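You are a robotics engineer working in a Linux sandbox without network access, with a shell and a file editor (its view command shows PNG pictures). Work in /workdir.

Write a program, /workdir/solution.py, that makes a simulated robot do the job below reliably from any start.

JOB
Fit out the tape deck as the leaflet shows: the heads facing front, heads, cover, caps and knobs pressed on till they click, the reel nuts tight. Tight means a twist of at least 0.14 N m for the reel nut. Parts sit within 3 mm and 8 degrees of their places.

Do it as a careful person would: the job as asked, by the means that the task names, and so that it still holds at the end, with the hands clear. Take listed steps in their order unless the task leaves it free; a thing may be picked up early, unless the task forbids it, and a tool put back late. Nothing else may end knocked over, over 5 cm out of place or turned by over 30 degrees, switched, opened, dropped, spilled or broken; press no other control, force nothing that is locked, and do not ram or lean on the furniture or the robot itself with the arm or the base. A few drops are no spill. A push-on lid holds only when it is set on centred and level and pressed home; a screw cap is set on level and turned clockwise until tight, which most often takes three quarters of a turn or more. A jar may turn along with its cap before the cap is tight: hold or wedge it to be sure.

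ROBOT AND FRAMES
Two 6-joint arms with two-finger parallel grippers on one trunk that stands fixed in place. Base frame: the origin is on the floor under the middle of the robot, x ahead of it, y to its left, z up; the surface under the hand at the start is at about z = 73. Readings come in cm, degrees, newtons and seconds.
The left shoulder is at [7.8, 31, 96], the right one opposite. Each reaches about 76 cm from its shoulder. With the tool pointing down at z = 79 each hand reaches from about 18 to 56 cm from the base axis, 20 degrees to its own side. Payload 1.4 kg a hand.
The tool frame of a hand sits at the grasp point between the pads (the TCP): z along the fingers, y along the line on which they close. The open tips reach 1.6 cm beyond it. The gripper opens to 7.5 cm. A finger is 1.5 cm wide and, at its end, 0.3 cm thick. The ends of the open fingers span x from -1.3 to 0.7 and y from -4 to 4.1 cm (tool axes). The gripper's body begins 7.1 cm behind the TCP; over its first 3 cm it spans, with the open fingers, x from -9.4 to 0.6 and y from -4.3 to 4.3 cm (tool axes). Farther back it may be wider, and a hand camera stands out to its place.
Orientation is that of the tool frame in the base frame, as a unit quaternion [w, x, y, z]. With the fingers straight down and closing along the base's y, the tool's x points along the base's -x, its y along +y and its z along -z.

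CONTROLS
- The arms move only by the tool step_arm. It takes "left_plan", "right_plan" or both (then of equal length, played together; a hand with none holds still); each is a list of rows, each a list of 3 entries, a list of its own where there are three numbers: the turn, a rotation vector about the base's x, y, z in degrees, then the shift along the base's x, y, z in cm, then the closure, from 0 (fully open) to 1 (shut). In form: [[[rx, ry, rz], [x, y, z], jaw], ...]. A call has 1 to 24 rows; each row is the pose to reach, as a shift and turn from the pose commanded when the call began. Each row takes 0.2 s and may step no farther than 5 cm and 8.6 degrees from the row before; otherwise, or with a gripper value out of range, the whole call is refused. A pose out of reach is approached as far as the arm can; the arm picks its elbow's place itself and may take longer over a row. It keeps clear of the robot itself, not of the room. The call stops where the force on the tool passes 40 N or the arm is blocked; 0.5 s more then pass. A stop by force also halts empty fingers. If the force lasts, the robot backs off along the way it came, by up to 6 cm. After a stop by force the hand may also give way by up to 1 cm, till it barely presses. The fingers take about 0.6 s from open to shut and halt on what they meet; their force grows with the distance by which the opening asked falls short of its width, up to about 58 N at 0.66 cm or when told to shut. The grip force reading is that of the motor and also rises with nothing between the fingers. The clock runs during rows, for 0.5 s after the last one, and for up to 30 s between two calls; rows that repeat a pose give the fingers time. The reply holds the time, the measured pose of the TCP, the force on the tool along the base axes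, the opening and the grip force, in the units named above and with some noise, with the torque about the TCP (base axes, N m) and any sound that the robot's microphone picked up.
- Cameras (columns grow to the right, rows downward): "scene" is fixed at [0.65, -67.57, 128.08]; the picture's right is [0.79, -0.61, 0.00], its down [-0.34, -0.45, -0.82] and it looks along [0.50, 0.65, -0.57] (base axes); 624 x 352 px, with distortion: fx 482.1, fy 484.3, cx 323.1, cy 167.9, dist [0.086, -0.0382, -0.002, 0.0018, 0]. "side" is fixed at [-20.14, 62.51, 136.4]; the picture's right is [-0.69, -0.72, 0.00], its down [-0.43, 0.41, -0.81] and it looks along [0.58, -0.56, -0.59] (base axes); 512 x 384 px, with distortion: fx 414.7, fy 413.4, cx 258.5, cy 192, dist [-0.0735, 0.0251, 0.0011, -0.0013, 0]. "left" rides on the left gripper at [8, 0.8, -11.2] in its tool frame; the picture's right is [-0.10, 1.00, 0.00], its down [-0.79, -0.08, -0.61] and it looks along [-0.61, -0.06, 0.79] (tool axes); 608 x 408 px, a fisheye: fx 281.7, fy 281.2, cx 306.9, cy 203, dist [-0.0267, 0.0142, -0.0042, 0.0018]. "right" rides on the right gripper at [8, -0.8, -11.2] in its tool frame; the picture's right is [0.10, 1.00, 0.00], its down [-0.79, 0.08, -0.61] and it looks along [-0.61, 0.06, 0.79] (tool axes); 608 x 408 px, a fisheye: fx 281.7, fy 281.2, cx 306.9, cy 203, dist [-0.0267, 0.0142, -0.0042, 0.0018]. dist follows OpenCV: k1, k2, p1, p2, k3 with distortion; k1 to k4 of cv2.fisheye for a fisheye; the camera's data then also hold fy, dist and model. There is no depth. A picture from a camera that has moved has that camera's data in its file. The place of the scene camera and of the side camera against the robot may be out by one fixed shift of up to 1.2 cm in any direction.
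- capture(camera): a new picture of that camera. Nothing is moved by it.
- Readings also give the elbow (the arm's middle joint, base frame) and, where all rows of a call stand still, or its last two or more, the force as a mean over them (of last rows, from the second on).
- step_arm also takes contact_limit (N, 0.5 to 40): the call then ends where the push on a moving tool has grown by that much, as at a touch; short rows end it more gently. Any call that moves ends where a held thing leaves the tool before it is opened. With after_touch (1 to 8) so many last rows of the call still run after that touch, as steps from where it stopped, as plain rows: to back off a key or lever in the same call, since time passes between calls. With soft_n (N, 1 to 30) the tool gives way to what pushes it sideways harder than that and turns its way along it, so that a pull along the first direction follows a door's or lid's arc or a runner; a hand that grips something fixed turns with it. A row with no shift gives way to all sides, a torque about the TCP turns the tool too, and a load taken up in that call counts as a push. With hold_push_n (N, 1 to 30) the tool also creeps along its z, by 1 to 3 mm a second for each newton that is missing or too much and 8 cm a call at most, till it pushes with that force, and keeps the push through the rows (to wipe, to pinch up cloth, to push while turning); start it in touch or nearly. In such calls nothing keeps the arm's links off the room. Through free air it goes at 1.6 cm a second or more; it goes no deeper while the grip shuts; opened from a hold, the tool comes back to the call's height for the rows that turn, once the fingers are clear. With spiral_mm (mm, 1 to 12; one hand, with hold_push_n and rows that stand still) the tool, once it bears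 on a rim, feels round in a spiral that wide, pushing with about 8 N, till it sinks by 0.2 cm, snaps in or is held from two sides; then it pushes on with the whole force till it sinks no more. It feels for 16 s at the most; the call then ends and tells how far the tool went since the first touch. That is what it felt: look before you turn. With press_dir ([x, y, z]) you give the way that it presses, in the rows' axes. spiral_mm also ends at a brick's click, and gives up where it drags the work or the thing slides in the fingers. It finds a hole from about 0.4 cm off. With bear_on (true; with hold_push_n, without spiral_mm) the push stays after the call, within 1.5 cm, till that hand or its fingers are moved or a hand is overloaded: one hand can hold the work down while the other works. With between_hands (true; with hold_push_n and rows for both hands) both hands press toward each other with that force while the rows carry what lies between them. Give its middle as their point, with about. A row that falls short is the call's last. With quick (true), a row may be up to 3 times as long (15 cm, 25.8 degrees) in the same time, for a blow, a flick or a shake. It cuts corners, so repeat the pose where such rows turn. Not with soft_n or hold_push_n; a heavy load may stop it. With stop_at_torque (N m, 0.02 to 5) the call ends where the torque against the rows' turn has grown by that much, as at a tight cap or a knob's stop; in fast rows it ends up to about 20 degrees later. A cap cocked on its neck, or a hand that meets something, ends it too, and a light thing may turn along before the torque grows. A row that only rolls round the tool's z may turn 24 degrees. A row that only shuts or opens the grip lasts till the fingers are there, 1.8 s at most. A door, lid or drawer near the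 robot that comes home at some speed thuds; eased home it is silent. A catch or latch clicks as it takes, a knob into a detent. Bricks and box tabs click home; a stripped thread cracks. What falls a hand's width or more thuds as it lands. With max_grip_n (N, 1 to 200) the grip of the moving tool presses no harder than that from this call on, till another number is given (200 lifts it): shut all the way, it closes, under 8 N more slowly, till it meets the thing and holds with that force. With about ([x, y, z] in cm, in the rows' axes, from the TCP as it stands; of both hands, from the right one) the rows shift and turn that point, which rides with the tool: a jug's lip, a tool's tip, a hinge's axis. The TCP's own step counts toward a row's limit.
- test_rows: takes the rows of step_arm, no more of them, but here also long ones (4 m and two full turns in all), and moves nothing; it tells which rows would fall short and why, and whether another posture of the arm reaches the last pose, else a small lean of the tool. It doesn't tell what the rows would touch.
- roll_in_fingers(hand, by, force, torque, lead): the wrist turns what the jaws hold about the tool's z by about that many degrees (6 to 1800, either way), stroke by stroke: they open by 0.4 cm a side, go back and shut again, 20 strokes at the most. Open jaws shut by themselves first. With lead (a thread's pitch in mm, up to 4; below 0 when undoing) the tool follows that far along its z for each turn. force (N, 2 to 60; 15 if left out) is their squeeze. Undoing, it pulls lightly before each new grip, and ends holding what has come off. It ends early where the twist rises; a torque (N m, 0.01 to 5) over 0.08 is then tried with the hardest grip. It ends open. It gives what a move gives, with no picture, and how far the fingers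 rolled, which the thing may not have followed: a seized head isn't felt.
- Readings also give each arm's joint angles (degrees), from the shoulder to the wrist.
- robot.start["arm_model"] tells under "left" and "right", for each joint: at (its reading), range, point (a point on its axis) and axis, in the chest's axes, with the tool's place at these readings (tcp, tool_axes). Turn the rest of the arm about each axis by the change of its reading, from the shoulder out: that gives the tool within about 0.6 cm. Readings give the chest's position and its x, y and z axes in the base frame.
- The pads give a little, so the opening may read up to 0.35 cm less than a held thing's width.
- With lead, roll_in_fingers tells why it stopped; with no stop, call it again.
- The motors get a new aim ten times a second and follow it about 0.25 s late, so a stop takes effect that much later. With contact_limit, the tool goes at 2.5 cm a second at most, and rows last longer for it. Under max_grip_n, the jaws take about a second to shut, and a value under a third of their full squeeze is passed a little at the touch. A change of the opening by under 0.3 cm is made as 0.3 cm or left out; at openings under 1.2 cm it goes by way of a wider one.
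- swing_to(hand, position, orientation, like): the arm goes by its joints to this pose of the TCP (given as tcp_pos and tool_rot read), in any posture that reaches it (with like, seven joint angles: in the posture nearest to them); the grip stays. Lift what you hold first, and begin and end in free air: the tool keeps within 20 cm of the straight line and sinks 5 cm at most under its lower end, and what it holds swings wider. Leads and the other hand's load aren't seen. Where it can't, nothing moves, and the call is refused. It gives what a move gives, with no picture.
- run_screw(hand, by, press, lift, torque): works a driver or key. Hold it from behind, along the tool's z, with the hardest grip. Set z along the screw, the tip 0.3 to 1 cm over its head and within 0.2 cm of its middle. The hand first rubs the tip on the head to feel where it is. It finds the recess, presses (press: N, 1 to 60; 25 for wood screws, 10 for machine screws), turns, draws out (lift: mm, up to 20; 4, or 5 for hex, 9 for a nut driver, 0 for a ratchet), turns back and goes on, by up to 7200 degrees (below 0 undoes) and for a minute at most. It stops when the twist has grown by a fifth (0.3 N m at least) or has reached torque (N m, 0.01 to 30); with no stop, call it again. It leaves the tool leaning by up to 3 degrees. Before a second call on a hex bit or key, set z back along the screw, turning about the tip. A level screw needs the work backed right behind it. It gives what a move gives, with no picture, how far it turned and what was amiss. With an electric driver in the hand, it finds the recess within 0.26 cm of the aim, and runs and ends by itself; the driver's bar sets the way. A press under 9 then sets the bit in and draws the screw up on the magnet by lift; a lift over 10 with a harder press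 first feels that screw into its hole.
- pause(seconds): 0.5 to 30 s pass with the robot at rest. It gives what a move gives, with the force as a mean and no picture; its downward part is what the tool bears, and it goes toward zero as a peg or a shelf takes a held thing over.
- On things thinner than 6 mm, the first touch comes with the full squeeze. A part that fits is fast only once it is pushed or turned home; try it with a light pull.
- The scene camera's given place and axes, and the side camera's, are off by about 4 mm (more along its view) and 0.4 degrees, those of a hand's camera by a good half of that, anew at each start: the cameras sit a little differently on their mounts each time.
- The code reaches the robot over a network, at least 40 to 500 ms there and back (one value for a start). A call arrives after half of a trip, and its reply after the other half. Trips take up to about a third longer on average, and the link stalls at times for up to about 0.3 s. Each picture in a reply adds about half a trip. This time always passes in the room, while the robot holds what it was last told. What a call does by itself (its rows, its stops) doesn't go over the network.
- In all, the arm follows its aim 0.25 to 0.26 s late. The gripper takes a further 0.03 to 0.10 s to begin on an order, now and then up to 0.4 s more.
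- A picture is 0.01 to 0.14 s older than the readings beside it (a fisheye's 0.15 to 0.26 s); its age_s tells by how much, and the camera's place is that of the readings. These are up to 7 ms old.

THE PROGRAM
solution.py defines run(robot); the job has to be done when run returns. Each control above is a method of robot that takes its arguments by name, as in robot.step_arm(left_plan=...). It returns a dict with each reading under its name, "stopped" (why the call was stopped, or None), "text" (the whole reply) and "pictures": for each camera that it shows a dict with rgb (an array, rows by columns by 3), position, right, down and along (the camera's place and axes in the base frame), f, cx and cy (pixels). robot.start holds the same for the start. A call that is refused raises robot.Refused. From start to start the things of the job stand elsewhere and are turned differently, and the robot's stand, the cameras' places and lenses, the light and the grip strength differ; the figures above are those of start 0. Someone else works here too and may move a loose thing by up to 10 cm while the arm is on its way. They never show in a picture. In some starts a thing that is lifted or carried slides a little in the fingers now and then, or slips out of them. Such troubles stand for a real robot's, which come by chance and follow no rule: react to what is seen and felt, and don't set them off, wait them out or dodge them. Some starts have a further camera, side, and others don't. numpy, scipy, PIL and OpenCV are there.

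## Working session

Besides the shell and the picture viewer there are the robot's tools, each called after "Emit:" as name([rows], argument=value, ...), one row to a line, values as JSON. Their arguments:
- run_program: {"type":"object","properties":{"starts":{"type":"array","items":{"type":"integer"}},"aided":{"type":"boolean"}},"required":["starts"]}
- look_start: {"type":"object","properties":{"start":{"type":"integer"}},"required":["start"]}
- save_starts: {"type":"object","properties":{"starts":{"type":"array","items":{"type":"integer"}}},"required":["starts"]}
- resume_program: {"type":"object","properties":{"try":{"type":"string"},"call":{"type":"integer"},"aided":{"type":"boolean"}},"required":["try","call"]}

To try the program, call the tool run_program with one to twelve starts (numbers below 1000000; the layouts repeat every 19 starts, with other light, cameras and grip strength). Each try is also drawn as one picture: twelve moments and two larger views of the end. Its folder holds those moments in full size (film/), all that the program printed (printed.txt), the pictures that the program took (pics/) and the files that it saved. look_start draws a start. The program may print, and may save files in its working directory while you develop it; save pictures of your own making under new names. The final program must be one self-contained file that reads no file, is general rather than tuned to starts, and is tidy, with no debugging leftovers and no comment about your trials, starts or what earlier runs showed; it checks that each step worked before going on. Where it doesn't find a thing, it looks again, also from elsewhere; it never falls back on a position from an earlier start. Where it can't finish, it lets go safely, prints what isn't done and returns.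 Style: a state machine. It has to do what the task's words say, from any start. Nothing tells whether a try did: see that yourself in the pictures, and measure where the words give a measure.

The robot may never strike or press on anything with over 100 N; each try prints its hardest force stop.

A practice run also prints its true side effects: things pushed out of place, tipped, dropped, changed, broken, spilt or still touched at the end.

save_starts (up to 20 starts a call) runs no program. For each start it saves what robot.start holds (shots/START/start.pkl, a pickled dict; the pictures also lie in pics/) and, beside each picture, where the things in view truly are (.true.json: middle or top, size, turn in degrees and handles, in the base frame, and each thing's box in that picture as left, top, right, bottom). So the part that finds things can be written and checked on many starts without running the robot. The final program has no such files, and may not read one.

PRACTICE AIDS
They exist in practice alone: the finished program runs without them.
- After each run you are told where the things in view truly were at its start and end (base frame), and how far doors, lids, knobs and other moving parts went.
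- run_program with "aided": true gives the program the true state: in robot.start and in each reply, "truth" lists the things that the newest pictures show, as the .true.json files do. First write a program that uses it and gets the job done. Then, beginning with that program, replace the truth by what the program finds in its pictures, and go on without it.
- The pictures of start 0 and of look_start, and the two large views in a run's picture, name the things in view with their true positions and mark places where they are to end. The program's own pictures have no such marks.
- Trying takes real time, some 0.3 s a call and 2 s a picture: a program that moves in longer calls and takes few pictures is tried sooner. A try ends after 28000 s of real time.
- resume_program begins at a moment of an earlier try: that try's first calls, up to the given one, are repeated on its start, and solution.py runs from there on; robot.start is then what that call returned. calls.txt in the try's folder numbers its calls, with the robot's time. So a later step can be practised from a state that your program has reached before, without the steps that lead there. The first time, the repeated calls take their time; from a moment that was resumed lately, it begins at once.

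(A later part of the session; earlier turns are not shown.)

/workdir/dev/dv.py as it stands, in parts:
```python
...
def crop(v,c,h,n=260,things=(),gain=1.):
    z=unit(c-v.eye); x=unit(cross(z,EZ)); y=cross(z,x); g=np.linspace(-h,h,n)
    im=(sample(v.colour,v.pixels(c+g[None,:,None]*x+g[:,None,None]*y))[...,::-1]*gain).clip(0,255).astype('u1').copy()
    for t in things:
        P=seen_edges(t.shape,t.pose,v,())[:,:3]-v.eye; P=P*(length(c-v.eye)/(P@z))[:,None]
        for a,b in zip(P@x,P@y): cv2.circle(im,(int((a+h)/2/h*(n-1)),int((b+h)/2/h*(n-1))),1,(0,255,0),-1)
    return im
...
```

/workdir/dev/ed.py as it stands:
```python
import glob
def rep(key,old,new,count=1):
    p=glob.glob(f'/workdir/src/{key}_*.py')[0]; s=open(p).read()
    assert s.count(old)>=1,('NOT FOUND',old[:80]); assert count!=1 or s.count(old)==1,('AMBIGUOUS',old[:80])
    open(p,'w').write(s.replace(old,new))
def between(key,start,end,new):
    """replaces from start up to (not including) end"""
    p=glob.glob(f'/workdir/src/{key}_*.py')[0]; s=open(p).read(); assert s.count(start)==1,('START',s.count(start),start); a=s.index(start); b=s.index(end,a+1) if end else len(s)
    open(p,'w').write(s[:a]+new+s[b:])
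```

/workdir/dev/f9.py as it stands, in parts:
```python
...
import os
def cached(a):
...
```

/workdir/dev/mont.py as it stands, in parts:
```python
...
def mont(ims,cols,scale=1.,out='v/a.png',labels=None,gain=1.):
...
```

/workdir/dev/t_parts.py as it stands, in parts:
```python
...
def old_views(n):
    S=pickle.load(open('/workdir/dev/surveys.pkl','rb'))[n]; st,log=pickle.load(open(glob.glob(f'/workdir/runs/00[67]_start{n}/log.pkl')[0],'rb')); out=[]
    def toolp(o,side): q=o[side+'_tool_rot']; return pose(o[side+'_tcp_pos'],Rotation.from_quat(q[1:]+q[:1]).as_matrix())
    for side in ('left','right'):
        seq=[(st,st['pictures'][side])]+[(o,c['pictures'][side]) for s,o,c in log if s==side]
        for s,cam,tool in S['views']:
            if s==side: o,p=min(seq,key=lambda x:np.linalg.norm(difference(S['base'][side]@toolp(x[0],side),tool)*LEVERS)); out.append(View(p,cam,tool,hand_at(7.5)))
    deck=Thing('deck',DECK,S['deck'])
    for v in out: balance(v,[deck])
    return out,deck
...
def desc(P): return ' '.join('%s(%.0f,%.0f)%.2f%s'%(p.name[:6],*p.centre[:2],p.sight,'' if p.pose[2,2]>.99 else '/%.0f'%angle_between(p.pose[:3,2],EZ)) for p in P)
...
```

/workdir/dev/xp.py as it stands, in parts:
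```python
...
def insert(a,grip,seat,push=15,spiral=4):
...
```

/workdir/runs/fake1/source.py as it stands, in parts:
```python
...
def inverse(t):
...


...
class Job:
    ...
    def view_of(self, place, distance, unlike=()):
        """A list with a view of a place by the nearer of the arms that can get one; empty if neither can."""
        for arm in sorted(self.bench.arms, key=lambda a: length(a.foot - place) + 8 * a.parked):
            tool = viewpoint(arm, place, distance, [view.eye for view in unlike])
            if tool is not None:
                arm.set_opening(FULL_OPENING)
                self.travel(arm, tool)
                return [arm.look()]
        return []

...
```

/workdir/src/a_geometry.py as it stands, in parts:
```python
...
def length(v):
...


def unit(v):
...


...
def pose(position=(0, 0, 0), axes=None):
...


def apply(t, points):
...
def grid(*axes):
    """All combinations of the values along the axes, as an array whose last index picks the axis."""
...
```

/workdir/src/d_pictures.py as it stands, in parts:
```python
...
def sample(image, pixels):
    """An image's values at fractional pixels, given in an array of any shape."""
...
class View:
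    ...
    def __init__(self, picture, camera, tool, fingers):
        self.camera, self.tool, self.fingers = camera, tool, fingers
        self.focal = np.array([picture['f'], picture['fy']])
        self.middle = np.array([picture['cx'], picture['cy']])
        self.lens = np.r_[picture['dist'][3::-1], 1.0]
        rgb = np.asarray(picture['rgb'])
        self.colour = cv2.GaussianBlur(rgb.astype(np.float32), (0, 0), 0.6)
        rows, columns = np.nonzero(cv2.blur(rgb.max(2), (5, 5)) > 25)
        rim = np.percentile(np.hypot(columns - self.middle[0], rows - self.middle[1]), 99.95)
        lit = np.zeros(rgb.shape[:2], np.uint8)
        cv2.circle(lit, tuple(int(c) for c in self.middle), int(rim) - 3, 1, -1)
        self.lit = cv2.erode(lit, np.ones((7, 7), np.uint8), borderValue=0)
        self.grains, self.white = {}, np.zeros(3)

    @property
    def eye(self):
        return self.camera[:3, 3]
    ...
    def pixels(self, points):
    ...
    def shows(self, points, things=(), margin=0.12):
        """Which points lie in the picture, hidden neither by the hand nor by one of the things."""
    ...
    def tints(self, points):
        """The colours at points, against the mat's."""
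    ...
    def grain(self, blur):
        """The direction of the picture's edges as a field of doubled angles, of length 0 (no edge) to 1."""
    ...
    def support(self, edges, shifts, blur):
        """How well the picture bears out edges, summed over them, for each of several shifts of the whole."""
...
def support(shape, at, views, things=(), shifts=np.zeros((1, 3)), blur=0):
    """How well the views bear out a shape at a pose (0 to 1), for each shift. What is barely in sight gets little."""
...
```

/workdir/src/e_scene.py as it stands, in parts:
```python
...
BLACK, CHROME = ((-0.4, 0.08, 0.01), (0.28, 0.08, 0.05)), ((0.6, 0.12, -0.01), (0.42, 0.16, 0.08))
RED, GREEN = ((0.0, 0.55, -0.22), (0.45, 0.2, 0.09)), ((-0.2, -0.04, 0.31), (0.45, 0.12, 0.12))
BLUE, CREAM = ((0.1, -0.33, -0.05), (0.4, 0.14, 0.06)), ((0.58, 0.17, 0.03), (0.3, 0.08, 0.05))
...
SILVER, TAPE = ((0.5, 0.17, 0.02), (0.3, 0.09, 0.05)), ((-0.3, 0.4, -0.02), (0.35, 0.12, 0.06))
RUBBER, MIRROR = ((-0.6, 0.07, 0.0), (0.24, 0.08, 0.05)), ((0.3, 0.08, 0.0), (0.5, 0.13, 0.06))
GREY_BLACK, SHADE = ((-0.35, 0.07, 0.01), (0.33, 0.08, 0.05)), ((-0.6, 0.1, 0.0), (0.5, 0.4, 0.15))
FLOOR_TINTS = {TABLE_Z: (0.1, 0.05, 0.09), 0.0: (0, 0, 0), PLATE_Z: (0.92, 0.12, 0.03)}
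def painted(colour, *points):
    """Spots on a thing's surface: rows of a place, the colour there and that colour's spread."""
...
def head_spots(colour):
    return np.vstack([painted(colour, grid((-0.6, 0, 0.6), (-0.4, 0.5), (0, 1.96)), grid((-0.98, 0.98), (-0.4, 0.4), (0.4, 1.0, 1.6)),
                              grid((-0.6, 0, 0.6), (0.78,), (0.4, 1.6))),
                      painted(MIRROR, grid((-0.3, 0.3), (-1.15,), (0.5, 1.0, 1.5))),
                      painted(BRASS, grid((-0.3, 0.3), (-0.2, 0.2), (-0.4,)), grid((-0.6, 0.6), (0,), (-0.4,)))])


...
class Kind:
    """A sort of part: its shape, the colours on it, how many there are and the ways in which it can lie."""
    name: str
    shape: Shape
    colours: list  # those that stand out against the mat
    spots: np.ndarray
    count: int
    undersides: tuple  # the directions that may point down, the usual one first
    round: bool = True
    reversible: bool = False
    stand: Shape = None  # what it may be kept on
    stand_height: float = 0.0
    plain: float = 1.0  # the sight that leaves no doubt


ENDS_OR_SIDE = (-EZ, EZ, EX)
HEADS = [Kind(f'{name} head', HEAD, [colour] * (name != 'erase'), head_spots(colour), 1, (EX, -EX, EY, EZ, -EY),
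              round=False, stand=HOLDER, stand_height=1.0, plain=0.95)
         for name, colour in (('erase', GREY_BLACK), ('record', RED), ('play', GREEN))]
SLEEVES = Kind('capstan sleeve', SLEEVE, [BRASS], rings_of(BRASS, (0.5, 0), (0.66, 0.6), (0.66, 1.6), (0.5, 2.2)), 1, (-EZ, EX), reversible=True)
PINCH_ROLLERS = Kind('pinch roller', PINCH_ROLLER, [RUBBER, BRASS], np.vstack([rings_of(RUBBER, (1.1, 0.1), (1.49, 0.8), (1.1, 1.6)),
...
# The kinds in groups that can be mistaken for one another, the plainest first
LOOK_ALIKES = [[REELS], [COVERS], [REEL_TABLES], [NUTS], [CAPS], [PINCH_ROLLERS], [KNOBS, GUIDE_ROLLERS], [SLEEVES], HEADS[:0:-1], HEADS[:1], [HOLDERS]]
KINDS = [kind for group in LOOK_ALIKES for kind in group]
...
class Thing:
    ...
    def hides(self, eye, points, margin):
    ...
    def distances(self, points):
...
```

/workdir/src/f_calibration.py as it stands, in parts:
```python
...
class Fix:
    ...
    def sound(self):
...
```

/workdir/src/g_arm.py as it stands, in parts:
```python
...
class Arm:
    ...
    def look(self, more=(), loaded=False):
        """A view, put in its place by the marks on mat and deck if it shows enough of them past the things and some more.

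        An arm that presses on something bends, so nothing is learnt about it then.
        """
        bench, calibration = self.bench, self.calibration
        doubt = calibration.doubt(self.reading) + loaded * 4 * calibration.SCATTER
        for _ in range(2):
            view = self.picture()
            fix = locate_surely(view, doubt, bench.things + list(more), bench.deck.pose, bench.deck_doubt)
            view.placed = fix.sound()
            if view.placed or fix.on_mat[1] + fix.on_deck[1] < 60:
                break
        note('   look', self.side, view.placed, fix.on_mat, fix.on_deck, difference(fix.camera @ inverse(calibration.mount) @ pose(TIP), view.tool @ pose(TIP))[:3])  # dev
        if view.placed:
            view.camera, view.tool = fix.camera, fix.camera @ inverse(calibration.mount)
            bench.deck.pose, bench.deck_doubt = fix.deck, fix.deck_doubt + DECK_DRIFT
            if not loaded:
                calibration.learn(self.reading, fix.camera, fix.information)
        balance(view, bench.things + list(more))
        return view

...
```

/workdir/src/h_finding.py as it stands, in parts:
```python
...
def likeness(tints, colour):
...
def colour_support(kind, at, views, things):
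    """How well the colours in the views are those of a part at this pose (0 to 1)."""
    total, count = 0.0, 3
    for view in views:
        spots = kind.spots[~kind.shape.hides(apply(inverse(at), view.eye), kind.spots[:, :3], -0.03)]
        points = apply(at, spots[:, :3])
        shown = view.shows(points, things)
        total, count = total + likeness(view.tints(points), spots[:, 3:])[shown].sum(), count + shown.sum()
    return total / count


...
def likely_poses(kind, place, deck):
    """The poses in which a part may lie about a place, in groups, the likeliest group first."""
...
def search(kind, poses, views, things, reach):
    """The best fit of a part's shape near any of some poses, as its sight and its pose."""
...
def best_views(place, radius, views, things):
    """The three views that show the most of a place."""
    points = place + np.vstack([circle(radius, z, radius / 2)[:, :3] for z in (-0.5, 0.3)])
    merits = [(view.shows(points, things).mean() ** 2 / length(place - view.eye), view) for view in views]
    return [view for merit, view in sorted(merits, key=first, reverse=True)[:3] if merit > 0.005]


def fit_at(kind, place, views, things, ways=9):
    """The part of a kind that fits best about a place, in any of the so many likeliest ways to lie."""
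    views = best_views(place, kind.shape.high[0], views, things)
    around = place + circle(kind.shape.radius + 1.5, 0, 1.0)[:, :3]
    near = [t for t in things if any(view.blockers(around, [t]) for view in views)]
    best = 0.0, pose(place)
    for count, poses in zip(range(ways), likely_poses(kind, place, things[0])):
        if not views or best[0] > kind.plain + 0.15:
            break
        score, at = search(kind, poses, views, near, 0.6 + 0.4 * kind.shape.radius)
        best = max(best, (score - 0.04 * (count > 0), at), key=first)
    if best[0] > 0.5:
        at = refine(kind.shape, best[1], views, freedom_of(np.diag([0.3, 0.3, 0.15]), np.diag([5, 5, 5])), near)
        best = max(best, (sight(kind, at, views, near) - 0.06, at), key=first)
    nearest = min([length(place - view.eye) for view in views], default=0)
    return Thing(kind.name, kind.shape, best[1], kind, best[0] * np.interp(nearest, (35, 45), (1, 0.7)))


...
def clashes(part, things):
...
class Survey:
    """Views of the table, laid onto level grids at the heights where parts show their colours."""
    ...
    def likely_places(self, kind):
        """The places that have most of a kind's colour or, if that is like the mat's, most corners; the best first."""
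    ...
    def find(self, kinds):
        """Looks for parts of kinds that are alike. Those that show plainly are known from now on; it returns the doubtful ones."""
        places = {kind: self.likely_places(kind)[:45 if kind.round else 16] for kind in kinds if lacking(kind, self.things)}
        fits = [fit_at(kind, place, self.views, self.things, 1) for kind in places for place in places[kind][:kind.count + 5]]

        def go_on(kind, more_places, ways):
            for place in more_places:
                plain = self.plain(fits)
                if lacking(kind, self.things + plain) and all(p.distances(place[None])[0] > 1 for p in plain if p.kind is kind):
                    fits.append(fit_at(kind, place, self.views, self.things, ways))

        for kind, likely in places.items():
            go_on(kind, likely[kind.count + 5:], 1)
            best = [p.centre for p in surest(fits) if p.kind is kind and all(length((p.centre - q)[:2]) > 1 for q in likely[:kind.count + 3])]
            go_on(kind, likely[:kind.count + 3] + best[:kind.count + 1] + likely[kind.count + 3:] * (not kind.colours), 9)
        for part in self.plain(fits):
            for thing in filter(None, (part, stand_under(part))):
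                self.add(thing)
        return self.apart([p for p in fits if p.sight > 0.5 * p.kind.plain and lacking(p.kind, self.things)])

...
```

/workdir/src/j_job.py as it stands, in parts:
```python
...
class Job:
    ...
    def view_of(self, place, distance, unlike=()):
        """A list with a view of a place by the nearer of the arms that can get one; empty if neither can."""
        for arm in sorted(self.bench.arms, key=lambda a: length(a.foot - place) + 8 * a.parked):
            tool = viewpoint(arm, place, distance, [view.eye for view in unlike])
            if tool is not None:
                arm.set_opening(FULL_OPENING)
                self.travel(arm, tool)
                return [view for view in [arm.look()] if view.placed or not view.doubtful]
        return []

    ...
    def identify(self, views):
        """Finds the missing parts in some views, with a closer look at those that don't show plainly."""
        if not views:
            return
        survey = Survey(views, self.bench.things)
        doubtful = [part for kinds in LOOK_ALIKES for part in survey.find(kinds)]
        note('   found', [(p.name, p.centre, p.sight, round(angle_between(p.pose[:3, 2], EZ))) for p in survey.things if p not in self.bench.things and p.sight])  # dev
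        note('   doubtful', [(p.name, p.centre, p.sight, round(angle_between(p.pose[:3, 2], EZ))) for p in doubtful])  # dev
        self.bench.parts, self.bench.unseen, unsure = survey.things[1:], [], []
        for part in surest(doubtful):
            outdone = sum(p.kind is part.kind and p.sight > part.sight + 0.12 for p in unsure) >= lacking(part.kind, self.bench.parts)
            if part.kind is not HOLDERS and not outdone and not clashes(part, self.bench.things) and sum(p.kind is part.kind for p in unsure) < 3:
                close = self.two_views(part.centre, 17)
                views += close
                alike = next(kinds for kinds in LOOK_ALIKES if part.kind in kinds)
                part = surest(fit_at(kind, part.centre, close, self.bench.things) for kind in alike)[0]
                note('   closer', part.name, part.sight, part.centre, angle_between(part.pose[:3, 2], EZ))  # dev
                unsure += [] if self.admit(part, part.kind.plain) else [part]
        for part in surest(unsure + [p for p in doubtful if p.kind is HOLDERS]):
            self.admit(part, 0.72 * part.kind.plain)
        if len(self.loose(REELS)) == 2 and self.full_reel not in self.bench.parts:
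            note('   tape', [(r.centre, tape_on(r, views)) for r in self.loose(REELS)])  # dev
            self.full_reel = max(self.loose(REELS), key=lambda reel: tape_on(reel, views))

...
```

```bash
cd /workdir/dev; cat > /tmp/e1.py <<'E'
import sys; sys.path.insert(0,'/workdir/dev')
from ed import *
rep('j','''                return [view for view in [arm.look()] if view.placed or not view.doubtful]
''','''                return [arm.look()]
''')
rep('g','''            view.placed = fix.sound()
            if view.placed or fix.on_mat[1] + fix.on_deck[1] < 60:
                break''','''            view.placed, view.trusted = fix.sound(), fix.sound() or fix.on_mat[1] + fix.on_deck[1] < 60
            if view.trusted:
                break''')
rep('d','''        self.grains, self.white = {}, np.zeros(3)
''','''        self.grains, self.white = {}, np.zeros(3)
        self.placed = False  # by the marks that it shows
        self.trusted = True  # unless those marks aren't where they should be
''')
rep('j','''        survey = Survey(views, self.bench.things)''','''        survey = Survey([view for view in views if view.trusted], self.bench.things)''')
E
python /tmp/e1.py
(timeout 570 python t_parts.py 013_start96 013_start101 0 2 4 7 9 > /tmp/o1 2>&1 &
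timeout 570 python t_parts.py 013_start105 013_start95 12 13 16 17 18 > /tmp/o2 2>&1; wait); cat /tmp/o1 /tmp/o2
```

```text
013_start96 10 11s knob(-40,-11)1.23 capsta(23,-15)1.14 record(-28,-11)1.13 play h(-34,-11)1.10 erase (-22,-11)1.00 
   lacking [] 
013_start101 10 20s cap(28,-9)1.18 knob(-33,-3)1.16 knob(-40,-11)1.12 capsta(35,-11)1.07 record(-28,-11)1.13 erase (-22,-11)0.97 
   lacking ['play head', 'holder'] play h(-34,-11)0.86 play h(41,-5)0.76 holder(42,-15)0.58 holder(51,5)0.53
0 10 42s guide (-27,3)1.19 capsta(24,-6)1.10 play h(-34,-11)1.02 holder(-28,-11)1.18 
   lacking ['guide roller', 'record head', 'erase head', 'holder'] guide (31,-17)0.79 guide (-20,14)0.64/28 guide (3,-11)0.64/90 guide (-26,14)0.58/28 guide (-16,-12)0.55 guide (16,-11)0.51 record(-25,-10)0.89/90 erase (-25,-10)0.65/90 erase (-28,-11)0.60/90 erase (30,12)0.57/90
2 10 52s cap(-29,-6)1.07 knob(-40,-5)1.19 knob(-34,-5)1.17 guide (-25,-17)1.12 capsta(30,1)1.23 
   lacking ['play head', 'record head', 'erase head', 'holder'] record(-28,-11)0.94 play h(-34,-11)0.94 play h(2,19)0.49/90 erase (11,19)0.76/90 erase (11,20)0.58 erase (-24,-12)0.52/90 holder(-22,-11)0.77 holder(-51,21)0.54
4 10 13s pinch (27,-16)1.05/28 record(-28,-11)1.15 play h(-34,-11)0.96 erase (-22,-11)0.97 
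   lacking ['capstan sleeve'] capsta(31,-0)0.93
7 10 43s record(-28,-14)0.97/91 play h(-34,-11)0.95 
   lacking ['guide roller', 'erase head', 'holder'] guide (3,-12)0.75/90 guide (-36,-18)0.64 guide (18,14)0.60/28 guide (22,14)0.59/28 guide (30,14)0.53/28 guide (-17,-12)0.51 erase (-22,-11)0.94 erase (-29,-11)0.66/90 erase (29,12)0.62/90 erase (-37,-17)0.61/93 erase (-30,12)0.50/90 erase (-16,-12)0.48/90 holder(-28,-11)0.98 holder(42,-15)0.76 holder(-51,-7)0.56 holder(51,13)0.54 holder(-51,-11)0.52 holder(-51,21)0.51
9 10 44s reel n(-23,2)1.23 cap(-27,-6)1.25 knob(-40,-11)1.24 guide (-35,-17)1.18/28 capsta(33,-15)1.00 record(-28,-11)1.10 play h(-34,-11)0.97 
   lacking ['guide roller', 'erase head', 'holder'] guide (-3,-17)0.89 guide (3,-11)0.65 guide (-21,14)0.65/28 guide (-22,-11)0.63 guide (-28,14)0.62/28 guide (18,14)0.61/34 guide (16,-11)0.55 guide (-22,20)0.51 erase (-25,-10)0.69/90 erase (-3,-16)0.52/90 erase (-22,-11)0.51/90 erase (-35,-18)0.48 holder(-22,-11)0.84 holder(51,12)0.64 holder(41,-15)0.57 holder(-51,-8)0.53
013_start105 10 11s pinch (35,-10)1.19 knob(-41,-6)1.24 knob(-35,-6)1.15 capsta(27,-1)1.24 record(-28,-11)1.11 play h(-34,-11)1.01 erase (-22,-11)0.99 
   lacking [] 
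013_start95 10 26s knob(-40,-5)1.20 knob(-41,-11)1.20 knob(-34,-5)1.12 capsta(24,-6)1.24 record(-25,-10)0.96/90 erase (-22,-11)1.02 holder(-28,-11)1.19 
   lacking ['guide roller', 'play head', 'holder'] guide (31,-17)0.95/28 guide (-22,13)0.54/28 guide (20,13)0.51/28 guide (16,-11)0.50 play h(-34,-11)0.94 play h(41,13)0.72/89 holder(-42,14)0.71 holder(42,-15)0.66 holder(-52,-7)0.54
12 10 19s reel n(-23,3)1.22 capsta(37,-13)1.13 record(-28,-11)1.13 erase (-22,-11)1.04 holder(-34,-11)1.16 
   lacking ['play head'] play h(-35,-12)0.80/91 play h(45,-1)0.71
13 10 40s reel t(27,-5)1.19 guide (10,-17)1.04/25 capsta(25,-15)1.06 play h(-34,-11)1.04 holder(-28,-11)1.18 
   lacking ['pinch roller', 'record head', 'erase head', 'holder'] pinch (44,5)0.90/25 record(-26,-11)0.87/90 erase (-26,-11)0.66/90 erase (-28,-11)0.53/90 holder(42,-3)0.51
16 10 45s cap(-26,-3)1.17 pinch (31,-16)1.01/28 guide (-35,-18)1.21 guide (45,-15)1.09 capsta(23,-5)1.12 record(-28,-11)1.07 holder(-22,-11)1.06 
   lacking ['play head', 'erase head', 'holder'] play h(-34,-11)0.94 erase (-24,-9)0.73/91 erase (-35,-19)0.54
17 8 62s cap(-28,-4)1.24 knob(-34,-5)1.22 knob(-40,-5)1.15 knob(-40,-11)1.13 
   lacking ['guide roller', 'capstan sleeve', 'play head', 'record head', 'erase head', 'holder'] guide (-24,14)0.77/28 guide (-40,-16)0.75/28 guide (30,-18)0.60 guide (-28,13)0.60/28 guide (28,14)0.51/33 capsta(24,-15)0.89 play h(-34,-10)0.75 record(-25,-11)0.57/90 record(6,-12)0.50/90 erase (-29,12)0.80/90 erase (-22,-11)0.79 erase (23,-15)0.48
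18 10 59s cover(40,-7)1.14 cap(22,-11)1.24 guide (42,-18)1.02 record(-28,-11)1.11 holder(-34,-11)1.10 
   lacking ['cap', 'pinch roller', 'guide roller', 'capstan sleeve', 'play head', 'erase head', 'holder'] cap(28,-11)0.84 pinch (44,8)0.90/24 guide (-25,13)0.79/28 guide (-23,13)0.75/28 guide (-40,-17)0.71 guide (28,14)0.65/28 guide (-21,14)0.63/28 guide (16,-11)0.58 guide (2,-11)0.54 guide (-29,14)0.53/28 capsta(44,3)0.96 play h(-32,-9)0.70/92 play h(-16,14)0.60 erase (-22,-11)0.90 erase (-40,-17)0.64/90 erase (44,8)0.59/90 erase (15,17)0.51 erase (-32,-9)0.49/90 erase (-34,-11)0.49/90 holder(-51,-6)0.54 holder(44,3)0.50 holder(44,3)0.50
```

```bash
cd /workdir/dev; cat > f10.py <<'E'
from f9 import *
ims=[]
for a,k,c in [('2',0,(-24,-12,1.)),('9',0,(-25,-10,1.)),('16',0,(-24,-9,1.)),('13',1,(-26,-11,1.)),('12',2,(-35,-12,1.)),('18',2,(-32,-9,1.))]:
    views,things=cached(a); c=np.array(c,float)
    t=fit_at(HEADS[k],c,views,things); V=best_views(c,1,views,things); print(a,desc([t]),t.pose[2,:3].round(2),t.centre,support(HEAD,t.pose,V,things),colour_support(t.kind,t.pose,V,things))
    ims+=[crop(v,t.centre,3.5,200,[t]*k,gain=1.6) for v in (V*3)[:2] for k in (0,1)]
mont(ims,8,1,'/workdir/v/a.png')
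E
python f10.py
```

```text
2 erase (-25,-12)0.49/90 [0. 1. 0.] [-24.96 -11.59   0.99] [0.25] 0.3287746370340718
9 erase (-25,-10)0.74/90 [1. 0. 0.] [-25.09 -10.35   0.98] [0.39] 0.394711535150606
16 erase (-24,-9)0.64/90 [1. 0. 0.] [-24.29  -9.14   0.98] [0.32] 0.4044927445187625
13 record(-26,-11)0.87/90 [1. 0. 0.] [-25.67 -11.38   0.98] [0.47] 0.42469378303711003
12 play h(-35,-12)0.90/90 [1. 0. 0.] [-35.22 -12.31   0.98] [0.45] 0.5562596016537223
18 play h(-32,-9)0.77/92 [ 1.   -0.03 -0.03] [-31.6   -9.37   0.96] [0.36] 0.6135795890812046
```

View /workdir/v/a.png

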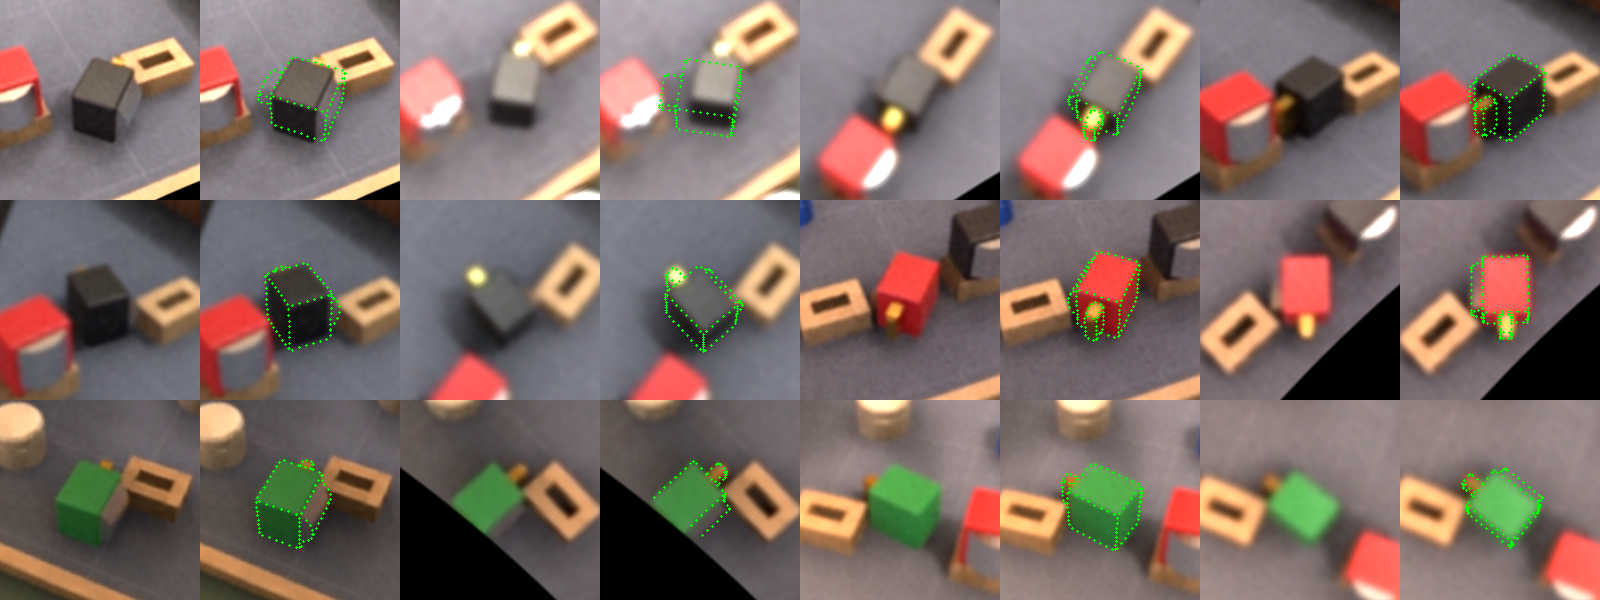

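```bash
cd /workdir/dev; cat > f10.py <<'E'
from f9 import *
ims=[]
for a,k,c in [('2',0,(-24.6,-11.5,1.)),('9',0,(-25,-10,1.)),('16',0,(-24,-9,1.)),('13',1,(-26,-11,1.)),('12',2,(-35,-12,1.)),('18',2,(-32,-9,1.))]:
    views,things=cached(a); c=np.array(c,float); V=best_views(c,1,views,things); kind=HEADS[k]
    R=[search(kind,P,V,things,1.3) for P in likely_poses(kind,c,things[0])]
    print(a,[(round(s,2),at[2,:3].round(0).astype(int).tolist()) for s,at in R],[round(length(v.eye-c)) for v in V])
    t=Thing('',HEAD,R[2][1]); print(t.centre)
    for v in V[:2]:
        sp=kind.spots[~HEAD.hides(apply(inverse(t.pose),v.eye),kind.spots[:,:3],-.03)]; T=v.tints(apply(t.pose,sp[:,:3]))
        for nm,sel in (('top',sp[:,0]>.97),('side',(sp[:,0]<.97)&(sp[:,1]>-1)&(sp[:,2]>=0)),('mirror',sp[:,1]<-1),('blade',sp[:,2]<0)):
            if sel.any(): print('   ',nm,sel.sum(),np.median(T[sel],0).round(2),end='')
        print()
    ims+=[crop(v,t.centre,3.5,200,[t]*k,gain=1.6) for v in (V*3)[:2] for k in (0,1)]
mont(ims,8,1,'/workdir/v/a.png')
E
python f10.py
```

```text
2 [(0.38, [0, 0, 1]), (0.49, [-1, 0, 0]), (0.53, [1, 0, 0]), (0.51, [0, -1, 0]), (0.48, [0, 0, -1]), (0.49, [0, 1, 0])] [17, 39, 61]
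[-24.48 -11.6    0.98]
    top 6 [-0.14  0.07  0.02]    side 6 [-1.12  0.   -0.02]    mirror 6 [-0.11 -0.03  0.  ]    blade 1 [0.41 0.39 0.1 ]
    top 6 [-0.12  0.03  0.02]    side 6 [-0.32 -0.01  0.  ]    mirror 6 [-0.34  0.    0.01]    blade 3 [0.12 0.05 0.04]
9 [(0.48, [0, 0, 1]), (0.77, [-1, 0, 0]), (0.78, [1, 0, 0]), (0.61, [0, -1, 0]), (0.51, [0, 0, -1]), (0.54, [0, 1, 0])] [30, 21, 45]
[-25.1  -10.36   0.98]
    top 6 [0.1  0.03 0.02]    side 12 [-0.41  0.06  0.01]    mirror 3 [ 0.03 -0.01  0.  ]    blade 3 [-0.08  0.39  0.1 ]
    top 6 [-0.27  0.07  0.02]    side 10 [-0.96  0.05 -0.01]    blade 3 [-1.12  0.47  0.11]
16 [(0.18, [0, 0, 1]), (0.62, [-1, 0, 0]), (0.68, [1, 0, 0]), (0.5, [0, -1, 0]), (0.51, [0, 0, -1]), (0.58, [0, 1, 0])] [21, 30, 60]
[-24.29  -9.14   0.98]
    top 6 [-0.33  0.08  0.02]    side 12 [-1.02 -0.01 -0.01]    mirror 1 [0.15 0.1  0.  ]
    top 6 [-0.03  0.01  0.02]    side 12 [-0.72  0.01  0.  ]    mirror 3 [-0.12  0.04  0.  ]    blade 3 [0.21 0.24 0.1 ]
13 [(0.71, [0, 0, 1]), (0.81, [-1, 0, 0]), (0.91, [1, 0, 0]), (0.61, [0, -1, 0]), (0.7, [0, 0, -1]), (0.73, [0, 1, 0])] [17, 29, 41]
[-25.67 -11.38   0.98]
    top 6 [ 0.2   0.54 -0.22]    side 11 [-0.22  0.51 -0.2 ]    mirror 3 [-0.02  0.11 -0.06]    blade 3 [-0.55  0.53 -0.07]
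    top 6 [ 0.28  0.43 -0.19]    side 8 [-0.29  0.45 -0.16]    mirror 3 [-0.05  0.07  0.01]    blade 5 [0.37 0.35 0.09]
12 [(0.59, [0, 0, 1]), (0.71, [-1, 0, 0]), (0.94, [1, 0, 0]), (0.52, [0, -1, 0]), (0.7, [0, 0, -1]), (0.64, [0, 1, 0])] [17, 29, 37]
[-35.26 -12.3    0.98]
    top 6 [-0.17  0.03  0.34]    side 6 [-0.62 -0.06  0.36]    mirror 6 [-0.38  0.1   0.01]    blade 1 [0.01 0.57 0.17]
    top 6 [-0.3  -0.01  0.33]    side 6 [-0.68  0.01  0.26]    mirror 6 [-0.5   0.01 -0.01]    blade 3 [-0.43  0.53  0.12]
18 [(0.45, [0, 0, 1]), (0.7, [-1, 0, 0]), (0.81, [1, 0, 0]), (0.61, [0, -1, 0]), (0.64, [0, 0, -1]), (0.64, [0, 1, 0])] [18, 28, 48]
[-31.59  -9.42   0.98]
    top 6 [-0.05 -0.04  0.36]    side 12 [-0.43 -0.1   0.35]    blade 2 [-0.18  0.42  0.15]
    top 6 [ 0.08 -0.07  0.33]    side 12 [-0.2  -0.05  0.22]    mirror 3 [-0.01 -0.03  0.05]    blade 3 [-0.43  0.39  0.11]
```

```bash
cd /workdir/dev; cat > /tmp/e1.py <<'E'
import sys; sys.path.insert(0,'/workdir/dev')
from ed import *
rep('e','''RED, GREEN = ((0.0, 0.55, -0.22), (0.45, 0.2, 0.09)), ((-0.2, -0.04, 0.31), (0.45, 0.12, 0.12))''','''RED, GREEN = ((0.2, 0.55, -0.22), (0.4, 0.2, 0.09)), ((0.0, -0.04, 0.32), (0.35, 0.12, 0.1))''')
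rep('e','''((0.3, 0.08, 0.0), (0.5, 0.13, 0.06))''','''((0.55, 0.06, 0.0), (0.6, 0.13, 0.06))''')
rep('e','''GREY_BLACK, SHADE = ((-0.35, 0.07, 0.01), (0.33, 0.08, 0.05)),''','''GREY_BLACK, SHADE = ((-0.22, 0.04, 0.01), (0.3, 0.08, 0.05)),''')
rep('e','''painted(BRASS, grid((-0.3, 0.3), (-0.2, 0.2), (-0.4,)), grid((-0.6, 0.6), (0,), (-0.4,)))''','''painted(AMBER, grid((-0.3, 0.3), (-0.2, 0.2), (-0.4,)), grid((-0.6, 0.6), (0,), (-0.2, -0.45)))''')
rep('e','''    plain: float = 1.0  # the sight that leaves no doubt
''','''    plain: float = 1.0  # the sight that leaves no doubt
    shading: float = 0.0  # by how much its sides are darker than its top

    @functools.cached_property
    def spot_normals(self):
        return unit(np.array([self.shape.distances(self.spots[:, :3] + step) - self.shape.distances(self.spots[:, :3] - step)
                              for step in 0.1 * np.eye(3)]).T)
''')
rep('e','''(EX, -EX, EY, EZ, -EY),
              round=False, stand=HOLDER, stand_height=1.0, plain=0.95)''','''(-EX, EX, EY, EZ, -EY),
              round=False, stand=HOLDER, stand_height=1.0, plain=0.95, shading=0.55)''')
between('h','''    total, count = 0.0, 3
''','''    return total / count
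''','''    total, count, points = 0.0, 3, apply(at, kind.spots[:, :3])
    shade = np.outer(kind.shading * (1 - (kind.spot_normals @ at[2, :3]).clip(0)), (1, 0, 0))
    for view in views:
        shown = view.shows(points, things) & ~kind.shape.hides(apply(inverse(at), view.eye), kind.spots[:, :3], -0.03)
        total, count = total + likeness(view.tints(points) + shade, kind.spots[:, 3:])[shown].sum(), count + shown.sum()
''')
rep('h','''    return [view for merit, view in sorted(merits, key=first, reverse=True)[:3] if merit > 0.005]''','''    merits = sorted(merits, key=first, reverse=True)[:3]
    return [view for merit, view in merits if merit > max(0.005, 0.53 * merits[0][0])]''')
rep('h','''    """The three views that show the most of a place."""''','''    """Up to three views that show the most of a place."""''')
rep('h','''(score - 0.04 * (count > 0), at)''','''(score - 0.03 * min(count, 2), at)''')
E
python /tmp/e1.py; python f10.py | grep -v "^    "
(timeout 500 python t_parts.py 013_start96 013_start101 0 2 4 7 9 > /tmp/o1 2>&1 &
timeout 500 python t_parts.py 013_start105 013_start95 12 13 16 17 18 > /tmp/o2 2>&1; wait); cat /tmp/o1 /tmp/o2 | cut -c1-420
```

```text
2 [(0.85, [0, 0, 1]), (1.06, [1, 0, 0]), (0.94, [-1, 0, 0]), (0.56, [0, -1, 0]), (0.84, [0, 0, -1]), (0.7, [0, 1, 0])] [17]
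[-24.74 -11.34   0.98]
9 [(0.52, [0, 0, 1]), (0.81, [1, 0, 0]), (0.81, [-1, 0, 0]), (0.62, [0, -1, 0]), (0.54, [0, 0, -1]), (0.56, [0, 1, 0])] [30, 21, 45]
[-25.04 -10.74   0.98]
16 [(0.51, [0, 0, 1]), (0.83, [1, 0, 0]), (0.7, [-1, 0, 0]), (0.58, [0, -1, 0]), (0.63, [0, 0, -1]), (0.68, [0, 1, 0])] [21, 30]
[-24.69  -9.04   0.98]
13 [(0.63, [0, 0, 1]), (1.05, [1, 0, 0]), (0.9, [-1, 0, 0]), (0.58, [0, -1, 0]), (0.77, [0, 0, -1]), (0.7, [0, 1, 0])] [17, 29]
[-25.37 -11.66   0.98]
12 [(0.76, [0, 0, 1]), (1.0, [1, 0, 0]), (0.81, [-1, 0, 0]), (0.41, [0, -1, 0]), (0.67, [0, 0, -1]), (0.57, [0, 1, 0])] [17, 29]
[-35.23 -12.96   0.98]
18 [(0.55, [0, 0, 1]), (0.85, [1, 0, 0]), (0.78, [-1, 0, 0]), (0.6, [0, -1, 0]), (0.74, [0, 0, -1]), (0.66, [0, 1, 0])] [18, 28]
[-31.72  -9.8    0.98]
013_start96 10 9s capsta(23,-15)1.14 record(-28,-11)1.18 play h(-34,-11)1.12 erase (-22,-11)1.03 
   lacking [] 
013_start101 10 10s cap(28,-9)1.21 capsta(35,-11)1.15 record(-28,-11)1.18 play h(-34,-11)1.10 erase (-22,-11)1.02 
   lacking [] 
0 10 31s guide (-27,3)1.19 capsta(24,-6)1.10 play h(-34,-11)1.02 record(-25,-10)1.01/90 holder(-28,-11)1.16 
   lacking ['erase head', 'holder'] erase (-28,-12)0.54/180 erase (30,12)0.52/90
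2 10 34s knob(-40,-5)1.19 knob(-34,-5)1.17 guide (-25,-17)1.12 capsta(30,1)1.23 record(-28,-11)1.22 play h(-34,-11)1.18 erase (-24,-12)1.03/90 
   lacking ['holder'] holder(-22,-11)0.81
4 10 9s pinch (27,-16)1.12/28 record(-28,-11)1.18 play h(-34,-11)0.98 erase (-22,-11)1.10 
   lacking ['capstan sleeve'] capsta(31,-0)0.93
7 10 12s record(-28,-14)1.16/90 play h(-34,-11)1.09 erase (-22,-11)0.99 holder(-28,-11)1.02 
   lacking ['guide roller'] guide (3,-12)0.76/90 guide (-36,-17)0.65/28 guide (18,14)0.60/28 guide (16,-11)0.58 guide (30,14)0.56/28 guide (-41,-14)0.55/28 guide (22,14)0.53/32 guide (-17,-12)0.52 guide (36,-14)0.51
9 10 25s cap(-27,-6)1.20 guide (-35,-17)1.18/28 capsta(34,-14)1.23 record(-28,-11)1.14 play h(-34,-11)1.07 
   lacking ['guide roller', 'erase head', 'holder'] guide (-3,-17)0.89 guide (3,-11)0.65 guide (-21,14)0.65/28 guide (-22,-11)0.63 guide (18,14)0.62/28 guide (-28,14)0.62/28 guide (-41,-14)0.53/28 guide (-22,20)0.51 guide (-16,22)0.51 erase (-25,-10)0.72/90 holder(-22,-11)0.86 holder(51,12)0.64 holder(42,-15)0.61 holder(-51,-8)0.53 holder(34,-16)0.52 holder(-51,-10)0.51
013_start105 10 9s knob(-41,-6)1.24 knob(-35,-6)1.24 capsta(27,-1)1.24 record(-28,-11)1.14 play h(-34,-11)0.98 erase (-22,-11)1.00 
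   lacking [] 
013_start95 10 13s knob(-34,-5)1.12 capsta(24,-6)1.24 play h(-34,-11)1.12 record(-25,-10)1.00/90 erase (-22,-11)1.09 holder(-28,-11)1.19 
   lacking ['guide roller'] guide (31,-17)0.95/28 guide (-41,-14)0.57/28 guide (-22,13)0.54/28 guide (-28,13)0.53/28 guide (29,14)0.53/28 guide (16,-11)0.50
12 10 12s reel n(-23,3)1.22 capsta(37,-13)1.24 record(-28,-11)1.23 play h(-35,-12)1.04/91 erase (-22,-11)1.15 holder(-34,-11)1.19 
   lacking [] 
13 10 17s reel t(27,-5)1.19 cap(29,-11)1.21 guide (10,-17)1.04/25 capsta(25,-15)1.04 record(-26,-11)1.02/90 play h(-34,-11)1.02 erase (-22,-11)1.01 holder(-28,-11)1.21 
   lacking ['pinch roller'] pinch (44,5)0.90/25
16 10 37s cap(-26,-3)1.17 pinch (31,-16)1.01/28 guide (-35,-18)1.21 capsta(23,-5)1.12 record(-28,-11)1.20 holder(-22,-11)1.06 
   lacking ['play head', 'erase head', 'holder'] play h(-34,-11)0.92 erase (-25,-9)0.64/90 erase (43,-16)0.61 erase (-35,-19)0.50 holder(-51,-8)0.60 holder(-52,-9)0.54
17 8 39s cover(40,-7)1.17 cap(-28,-4)1.25 guide (30,-18)1.25 knob(-40,-5)1.22 knob(-34,-5)1.22 knob(-40,-11)1.13 capsta(23,-14)1.02 
   lacking ['guide roller', 'play head', 'record head', 'erase head', 'holder'] guide (-40,-16)0.82/28 guide (-24,14)0.71/31 guide (-28,14)0.58/28 guide (16,-11)0.53 guide (28,14)0.51/28 play h(-34,-10)0.70 record(-25,-11)0.55/90 erase (-22,-11)0.86 holder(-52,-8)0.71 holder(-42,-11)0.54
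18 10 21s cover(40,-7)1.14 cap(22,-11)1.24 guide (42,-18)1.02 record(-28,-11)1.17 erase (-22,-11)1.05 holder(-34,-11)1.19 
   lacking ['cap', 'pinch roller', 'guide roller', 'capstan sleeve', 'play head'] cap(28,-11)0.65 cap(34,-12)0.62/180 pinch (44,8)0.90/24 guide (-25,13)0.80/28 guide (-21,14)0.63/28 guide (29,14)0.60/28 guide (16,-11)0.58 guide (-41,-17)0.57/28 guide (2,-11)0.54 capsta(44,3)0.96 play h(-32,-9)0.82/92 play h(38,19)0.55/90
```

```bash
cd /workdir/dev; cat > f10.py <<'E'
from f9 import *
ims=[]
for a,k,c in [('0',0,(-22.2,-10.9,1.9)),('9',0,(-25,-10.3,1.)),('16',0,(-24.3,-9.1,1.)),('17',1,(-25,-11,1.))]:
    views,deck=old_views(int(a)); S=Survey(views,[deck]); [S.find(k) for k in LOOK_ALIKES[:-2]]; things=S.things;  c=np.array(c,float); V=best_views(c,1,views,things); kind=HEADS[k]
    P=S.likely_places(kind); print(a,[(i,p.round(1)) for i,p in enumerate(P) if length((p-c)[:2])<2.5])
    t=fit_at(kind,c,views,things); print(desc([t]),[round(length(v.eye-c)) for v in V],support(HEAD,t.pose,V,things),colour_support(t.kind,t.pose,V,things))
    ims+=[crop(v,t.centre,3.5,200,[t]*k,gain=1.6) for v in (V*3)[:2] for k in (0,1)]
mont(ims,8,1,'/workdir/v/a.png')
E
python f10.py
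```

```text
0 [(17, array([-22.4, -11.1,   2.4])), (24, array([-23.3, -11.4,   1.2])), (33, array([-20.9, -10.5,   1.2]))]
erase (-22,-11)1.09 [18, 29] [0.52] 0.6241921255355115
9 [(2, array([-25.7, -10.5,   1.2])), (15, array([-23.3, -10.8,   1.2])), (17, array([-24.2, -11.7,   2.4]))]
erase (-25,-10)0.77/90 [20, 30] [0.4] 0.4158091334493525
16 [(6, array([-23.6, -10.8,   1.2])), (20, array([-26. ,  -9.9,   2.4]))]
erase (-24,-9)0.79/90 [21, 30] [0.36] 0.5916441595682385
17 [(1, array([-24.8, -10.8,   1.2]))]
record(-26,-12)0.55/90 [68, 47, 30] [0.26] 0.46546327571584084
```

View /workdir/v/a.png

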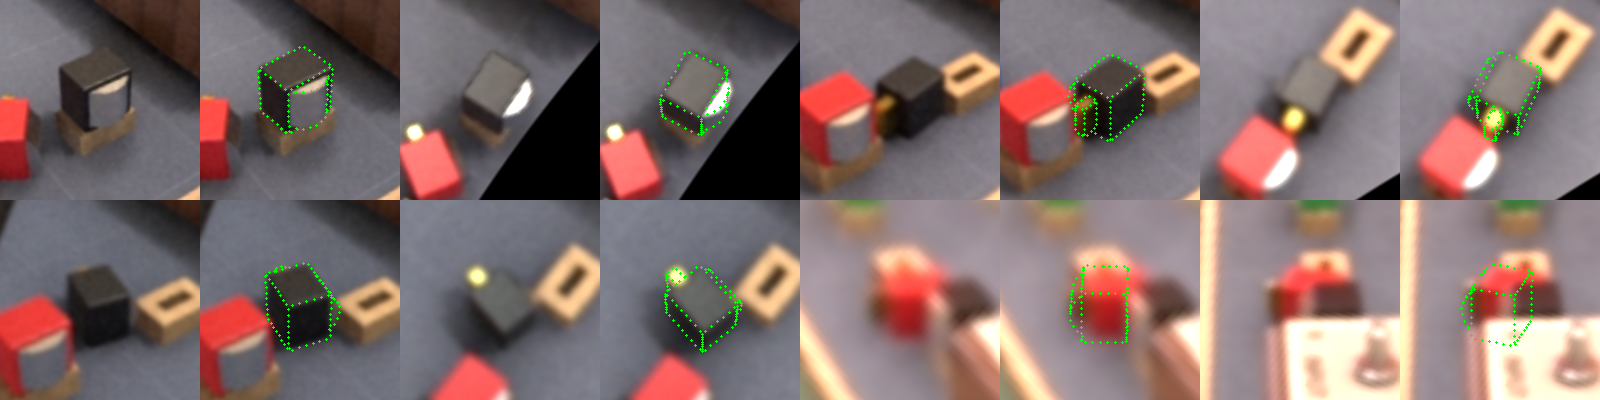

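```bash
cd /workdir/dev; cat > /tmp/e1.py <<'E'
import sys; sys.path.insert(0,'/workdir/dev')
from ed import *
rep('e','''[SLEEVES], HEADS[:0:-1], HEADS[:1], [HOLDERS]]''','''[SLEEVES], [HOLDERS], HEADS[:0:-1], HEADS[:1]]''')
rep('h','''self.likely_places(kind)[:45 if kind.round else 16]''','''self.likely_places(kind)[:45 if kind.round or not kind.colours else 10]''')
rep('h','''likely[kind.count + 3:] * (not kind.colours), 9)''','''likely[kind.count + 3:16] * (not kind.colours), 9)''')
E
python /tmp/e1.py; sed -i 's/LOOK_ALIKES\[:-2\]/LOOK_ALIKES[:-1]/; s/,(.17.,1,(-25,-11,1.))//' f10.py; python f10.py; python t_parts.py 0 9 16 | cut -c1-600
```

```text
0 [(15, array([-22.4, -11.1,   2.4])), (22, array([-23.3, -11.4,   1.2])), (31, array([-20.9, -10.5,   1.2]))]
erase (-22,-11)1.09 [18, 29] [0.52] 0.6241921255355115
9 [(2, array([-25.7, -10.5,   1.2])), (15, array([-23.3, -10.8,   1.2])), (17, array([-24.2, -11.7,   2.4]))]
erase (-25,-10)0.77/90 [20, 30] [0.4] 0.4158091334493525
16 [(16, array([-25.7,  -9.9,   1.2]))]
erase (-24,-9)0.79/90 [21, 30] [0.36] 0.5916441595682385
0 10 18s guide (-27,3)1.19 capsta(24,-6)1.10 holder(-28,-11)1.16 play h(-34,-11)1.02 record(-25,-10)1.00/90 erase (-22,-11)1.10 
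   lacking [] 
9 10 48s cap(-27,-6)1.20 guide (-35,-17)1.18/28 capsta(34,-14)1.23 record(-28,-11)1.14 play h(-34,-11)1.07 
   lacking ['guide roller', 'holder', 'erase head'] guide (-3,-17)0.89 guide (3,-11)0.65 guide (-21,14)0.65/28 guide (-22,-11)0.63 guide (18,14)0.62/28 guide (-28,14)0.62/28 guide (-41,-14)0.53/28 guide (-22,20)0.51 guide (-16,22)0.51 holder(-22,-11)0.86 holder(51,12)0.64 holder(42,-15)0.61 holder(-51,-8)0.53 holder(-51,-10)0.51 erase (-25,-10)0.72/90
16 10 52s cap(-26,-3)1.17 pinch (31,-16)1.01/28 guide (-35,-18)1.21 capsta(23,-5)1.12 holder(-22,-11)1.06 record(-28,-11)1.20 
   lacking ['holder', 'play head', 'erase head'] holder(-51,-8)0.60 holder(-52,-9)0.54 play h(-34,-11)0.92 erase (43,-16)0.61 erase (-25,-10)0.52 erase (-35,-19)0.50
```

```bash
cd /workdir/dev; cat > f11.py <<'E'
from f9 import *
def odd(S,level,sg):
    f,total=np.zeros(S.size),np.full(S.size,4e-4)
    for height,v,cells,pts,tints,w in S.layers:
        if height==level:
            g=v.grain(0); e=length(g)[...,None]; A=np.zeros((len(S.places),4))
            A[cells]=np.c_[sample(cv2.GaussianBlur(np.dstack([g,e])*e,(0,0),1.5),v.pixels(pts)),np.ones(len(w))]*w[:,None]
            A=cv2.GaussianBlur(A.reshape(*S.size,4),(0,0),sg/S.STEP); f+=A[...,2]-length(A[...,:2]); total+=A[...,3]
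    b=f/total; pk=((b==cv2.dilate(b,np.ones((7,7))))&(b>.01)).ravel()
    P=sorted(zip(b.ravel()[pk],S.places[pk]+np.outer(S.floors[pk]+level,EZ)),key=first,reverse=True)
    return [p for _,p in P if not clashes(Thing('',CAP,pose(p-EZ*.7)),S.things)],b
ims=[]
for a,c in [('0',(-22.2,-10.9,1.9)),('9',(-25,-10.3,1.)),('16',(-24.3,-9.1,1.)),('2',(-24.4,-11.6,1))]:
    views,deck=old_views(int(a)); S=Survey(views,[deck]); [S.find(k) for k in LOOK_ALIKES[:-1]]; c=np.array(c); out=[]
    for sg in (.6,.9):
        for level in (1.2,2.4):
            P,b=odd(S,level,sg); out.append((len(P),[(k,round(length((p-c)[:2]),1)) for k,p in enumerate(P) if length((p-c)[:2])<1.5][:1]))
    ims.append(cv2.cvtColor(cv2.resize((odd(S,1.2,.9)[1].T[::-1]*900).clip(0,255).astype('u1'),None,fx=2,fy=2),cv2.COLOR_GRAY2BGR))
    print(a,out,flush=True)
mont(ims,2,1,'/workdir/v/a.png')
E
python f11.py
```

```text
0 [(164, [(17, 1.0)]), (204, [(5, 0.3)]), (94, [(6, 0.6)]), (121, [(3, 0.3)])]
9 [(127, [(1, 0.7)]), (165, []), (75, [(6, 0.7)]), (101, [])]
16 [(145, [(14, 1.0)]), (176, []), (79, [(4, 1.2)]), (108, [(13, 1.4)])]
2 [(132, [(6, 1.2)]), (168, [(12, 0.6)]), (79, [(13, 1.1)]), (103, [])]
```

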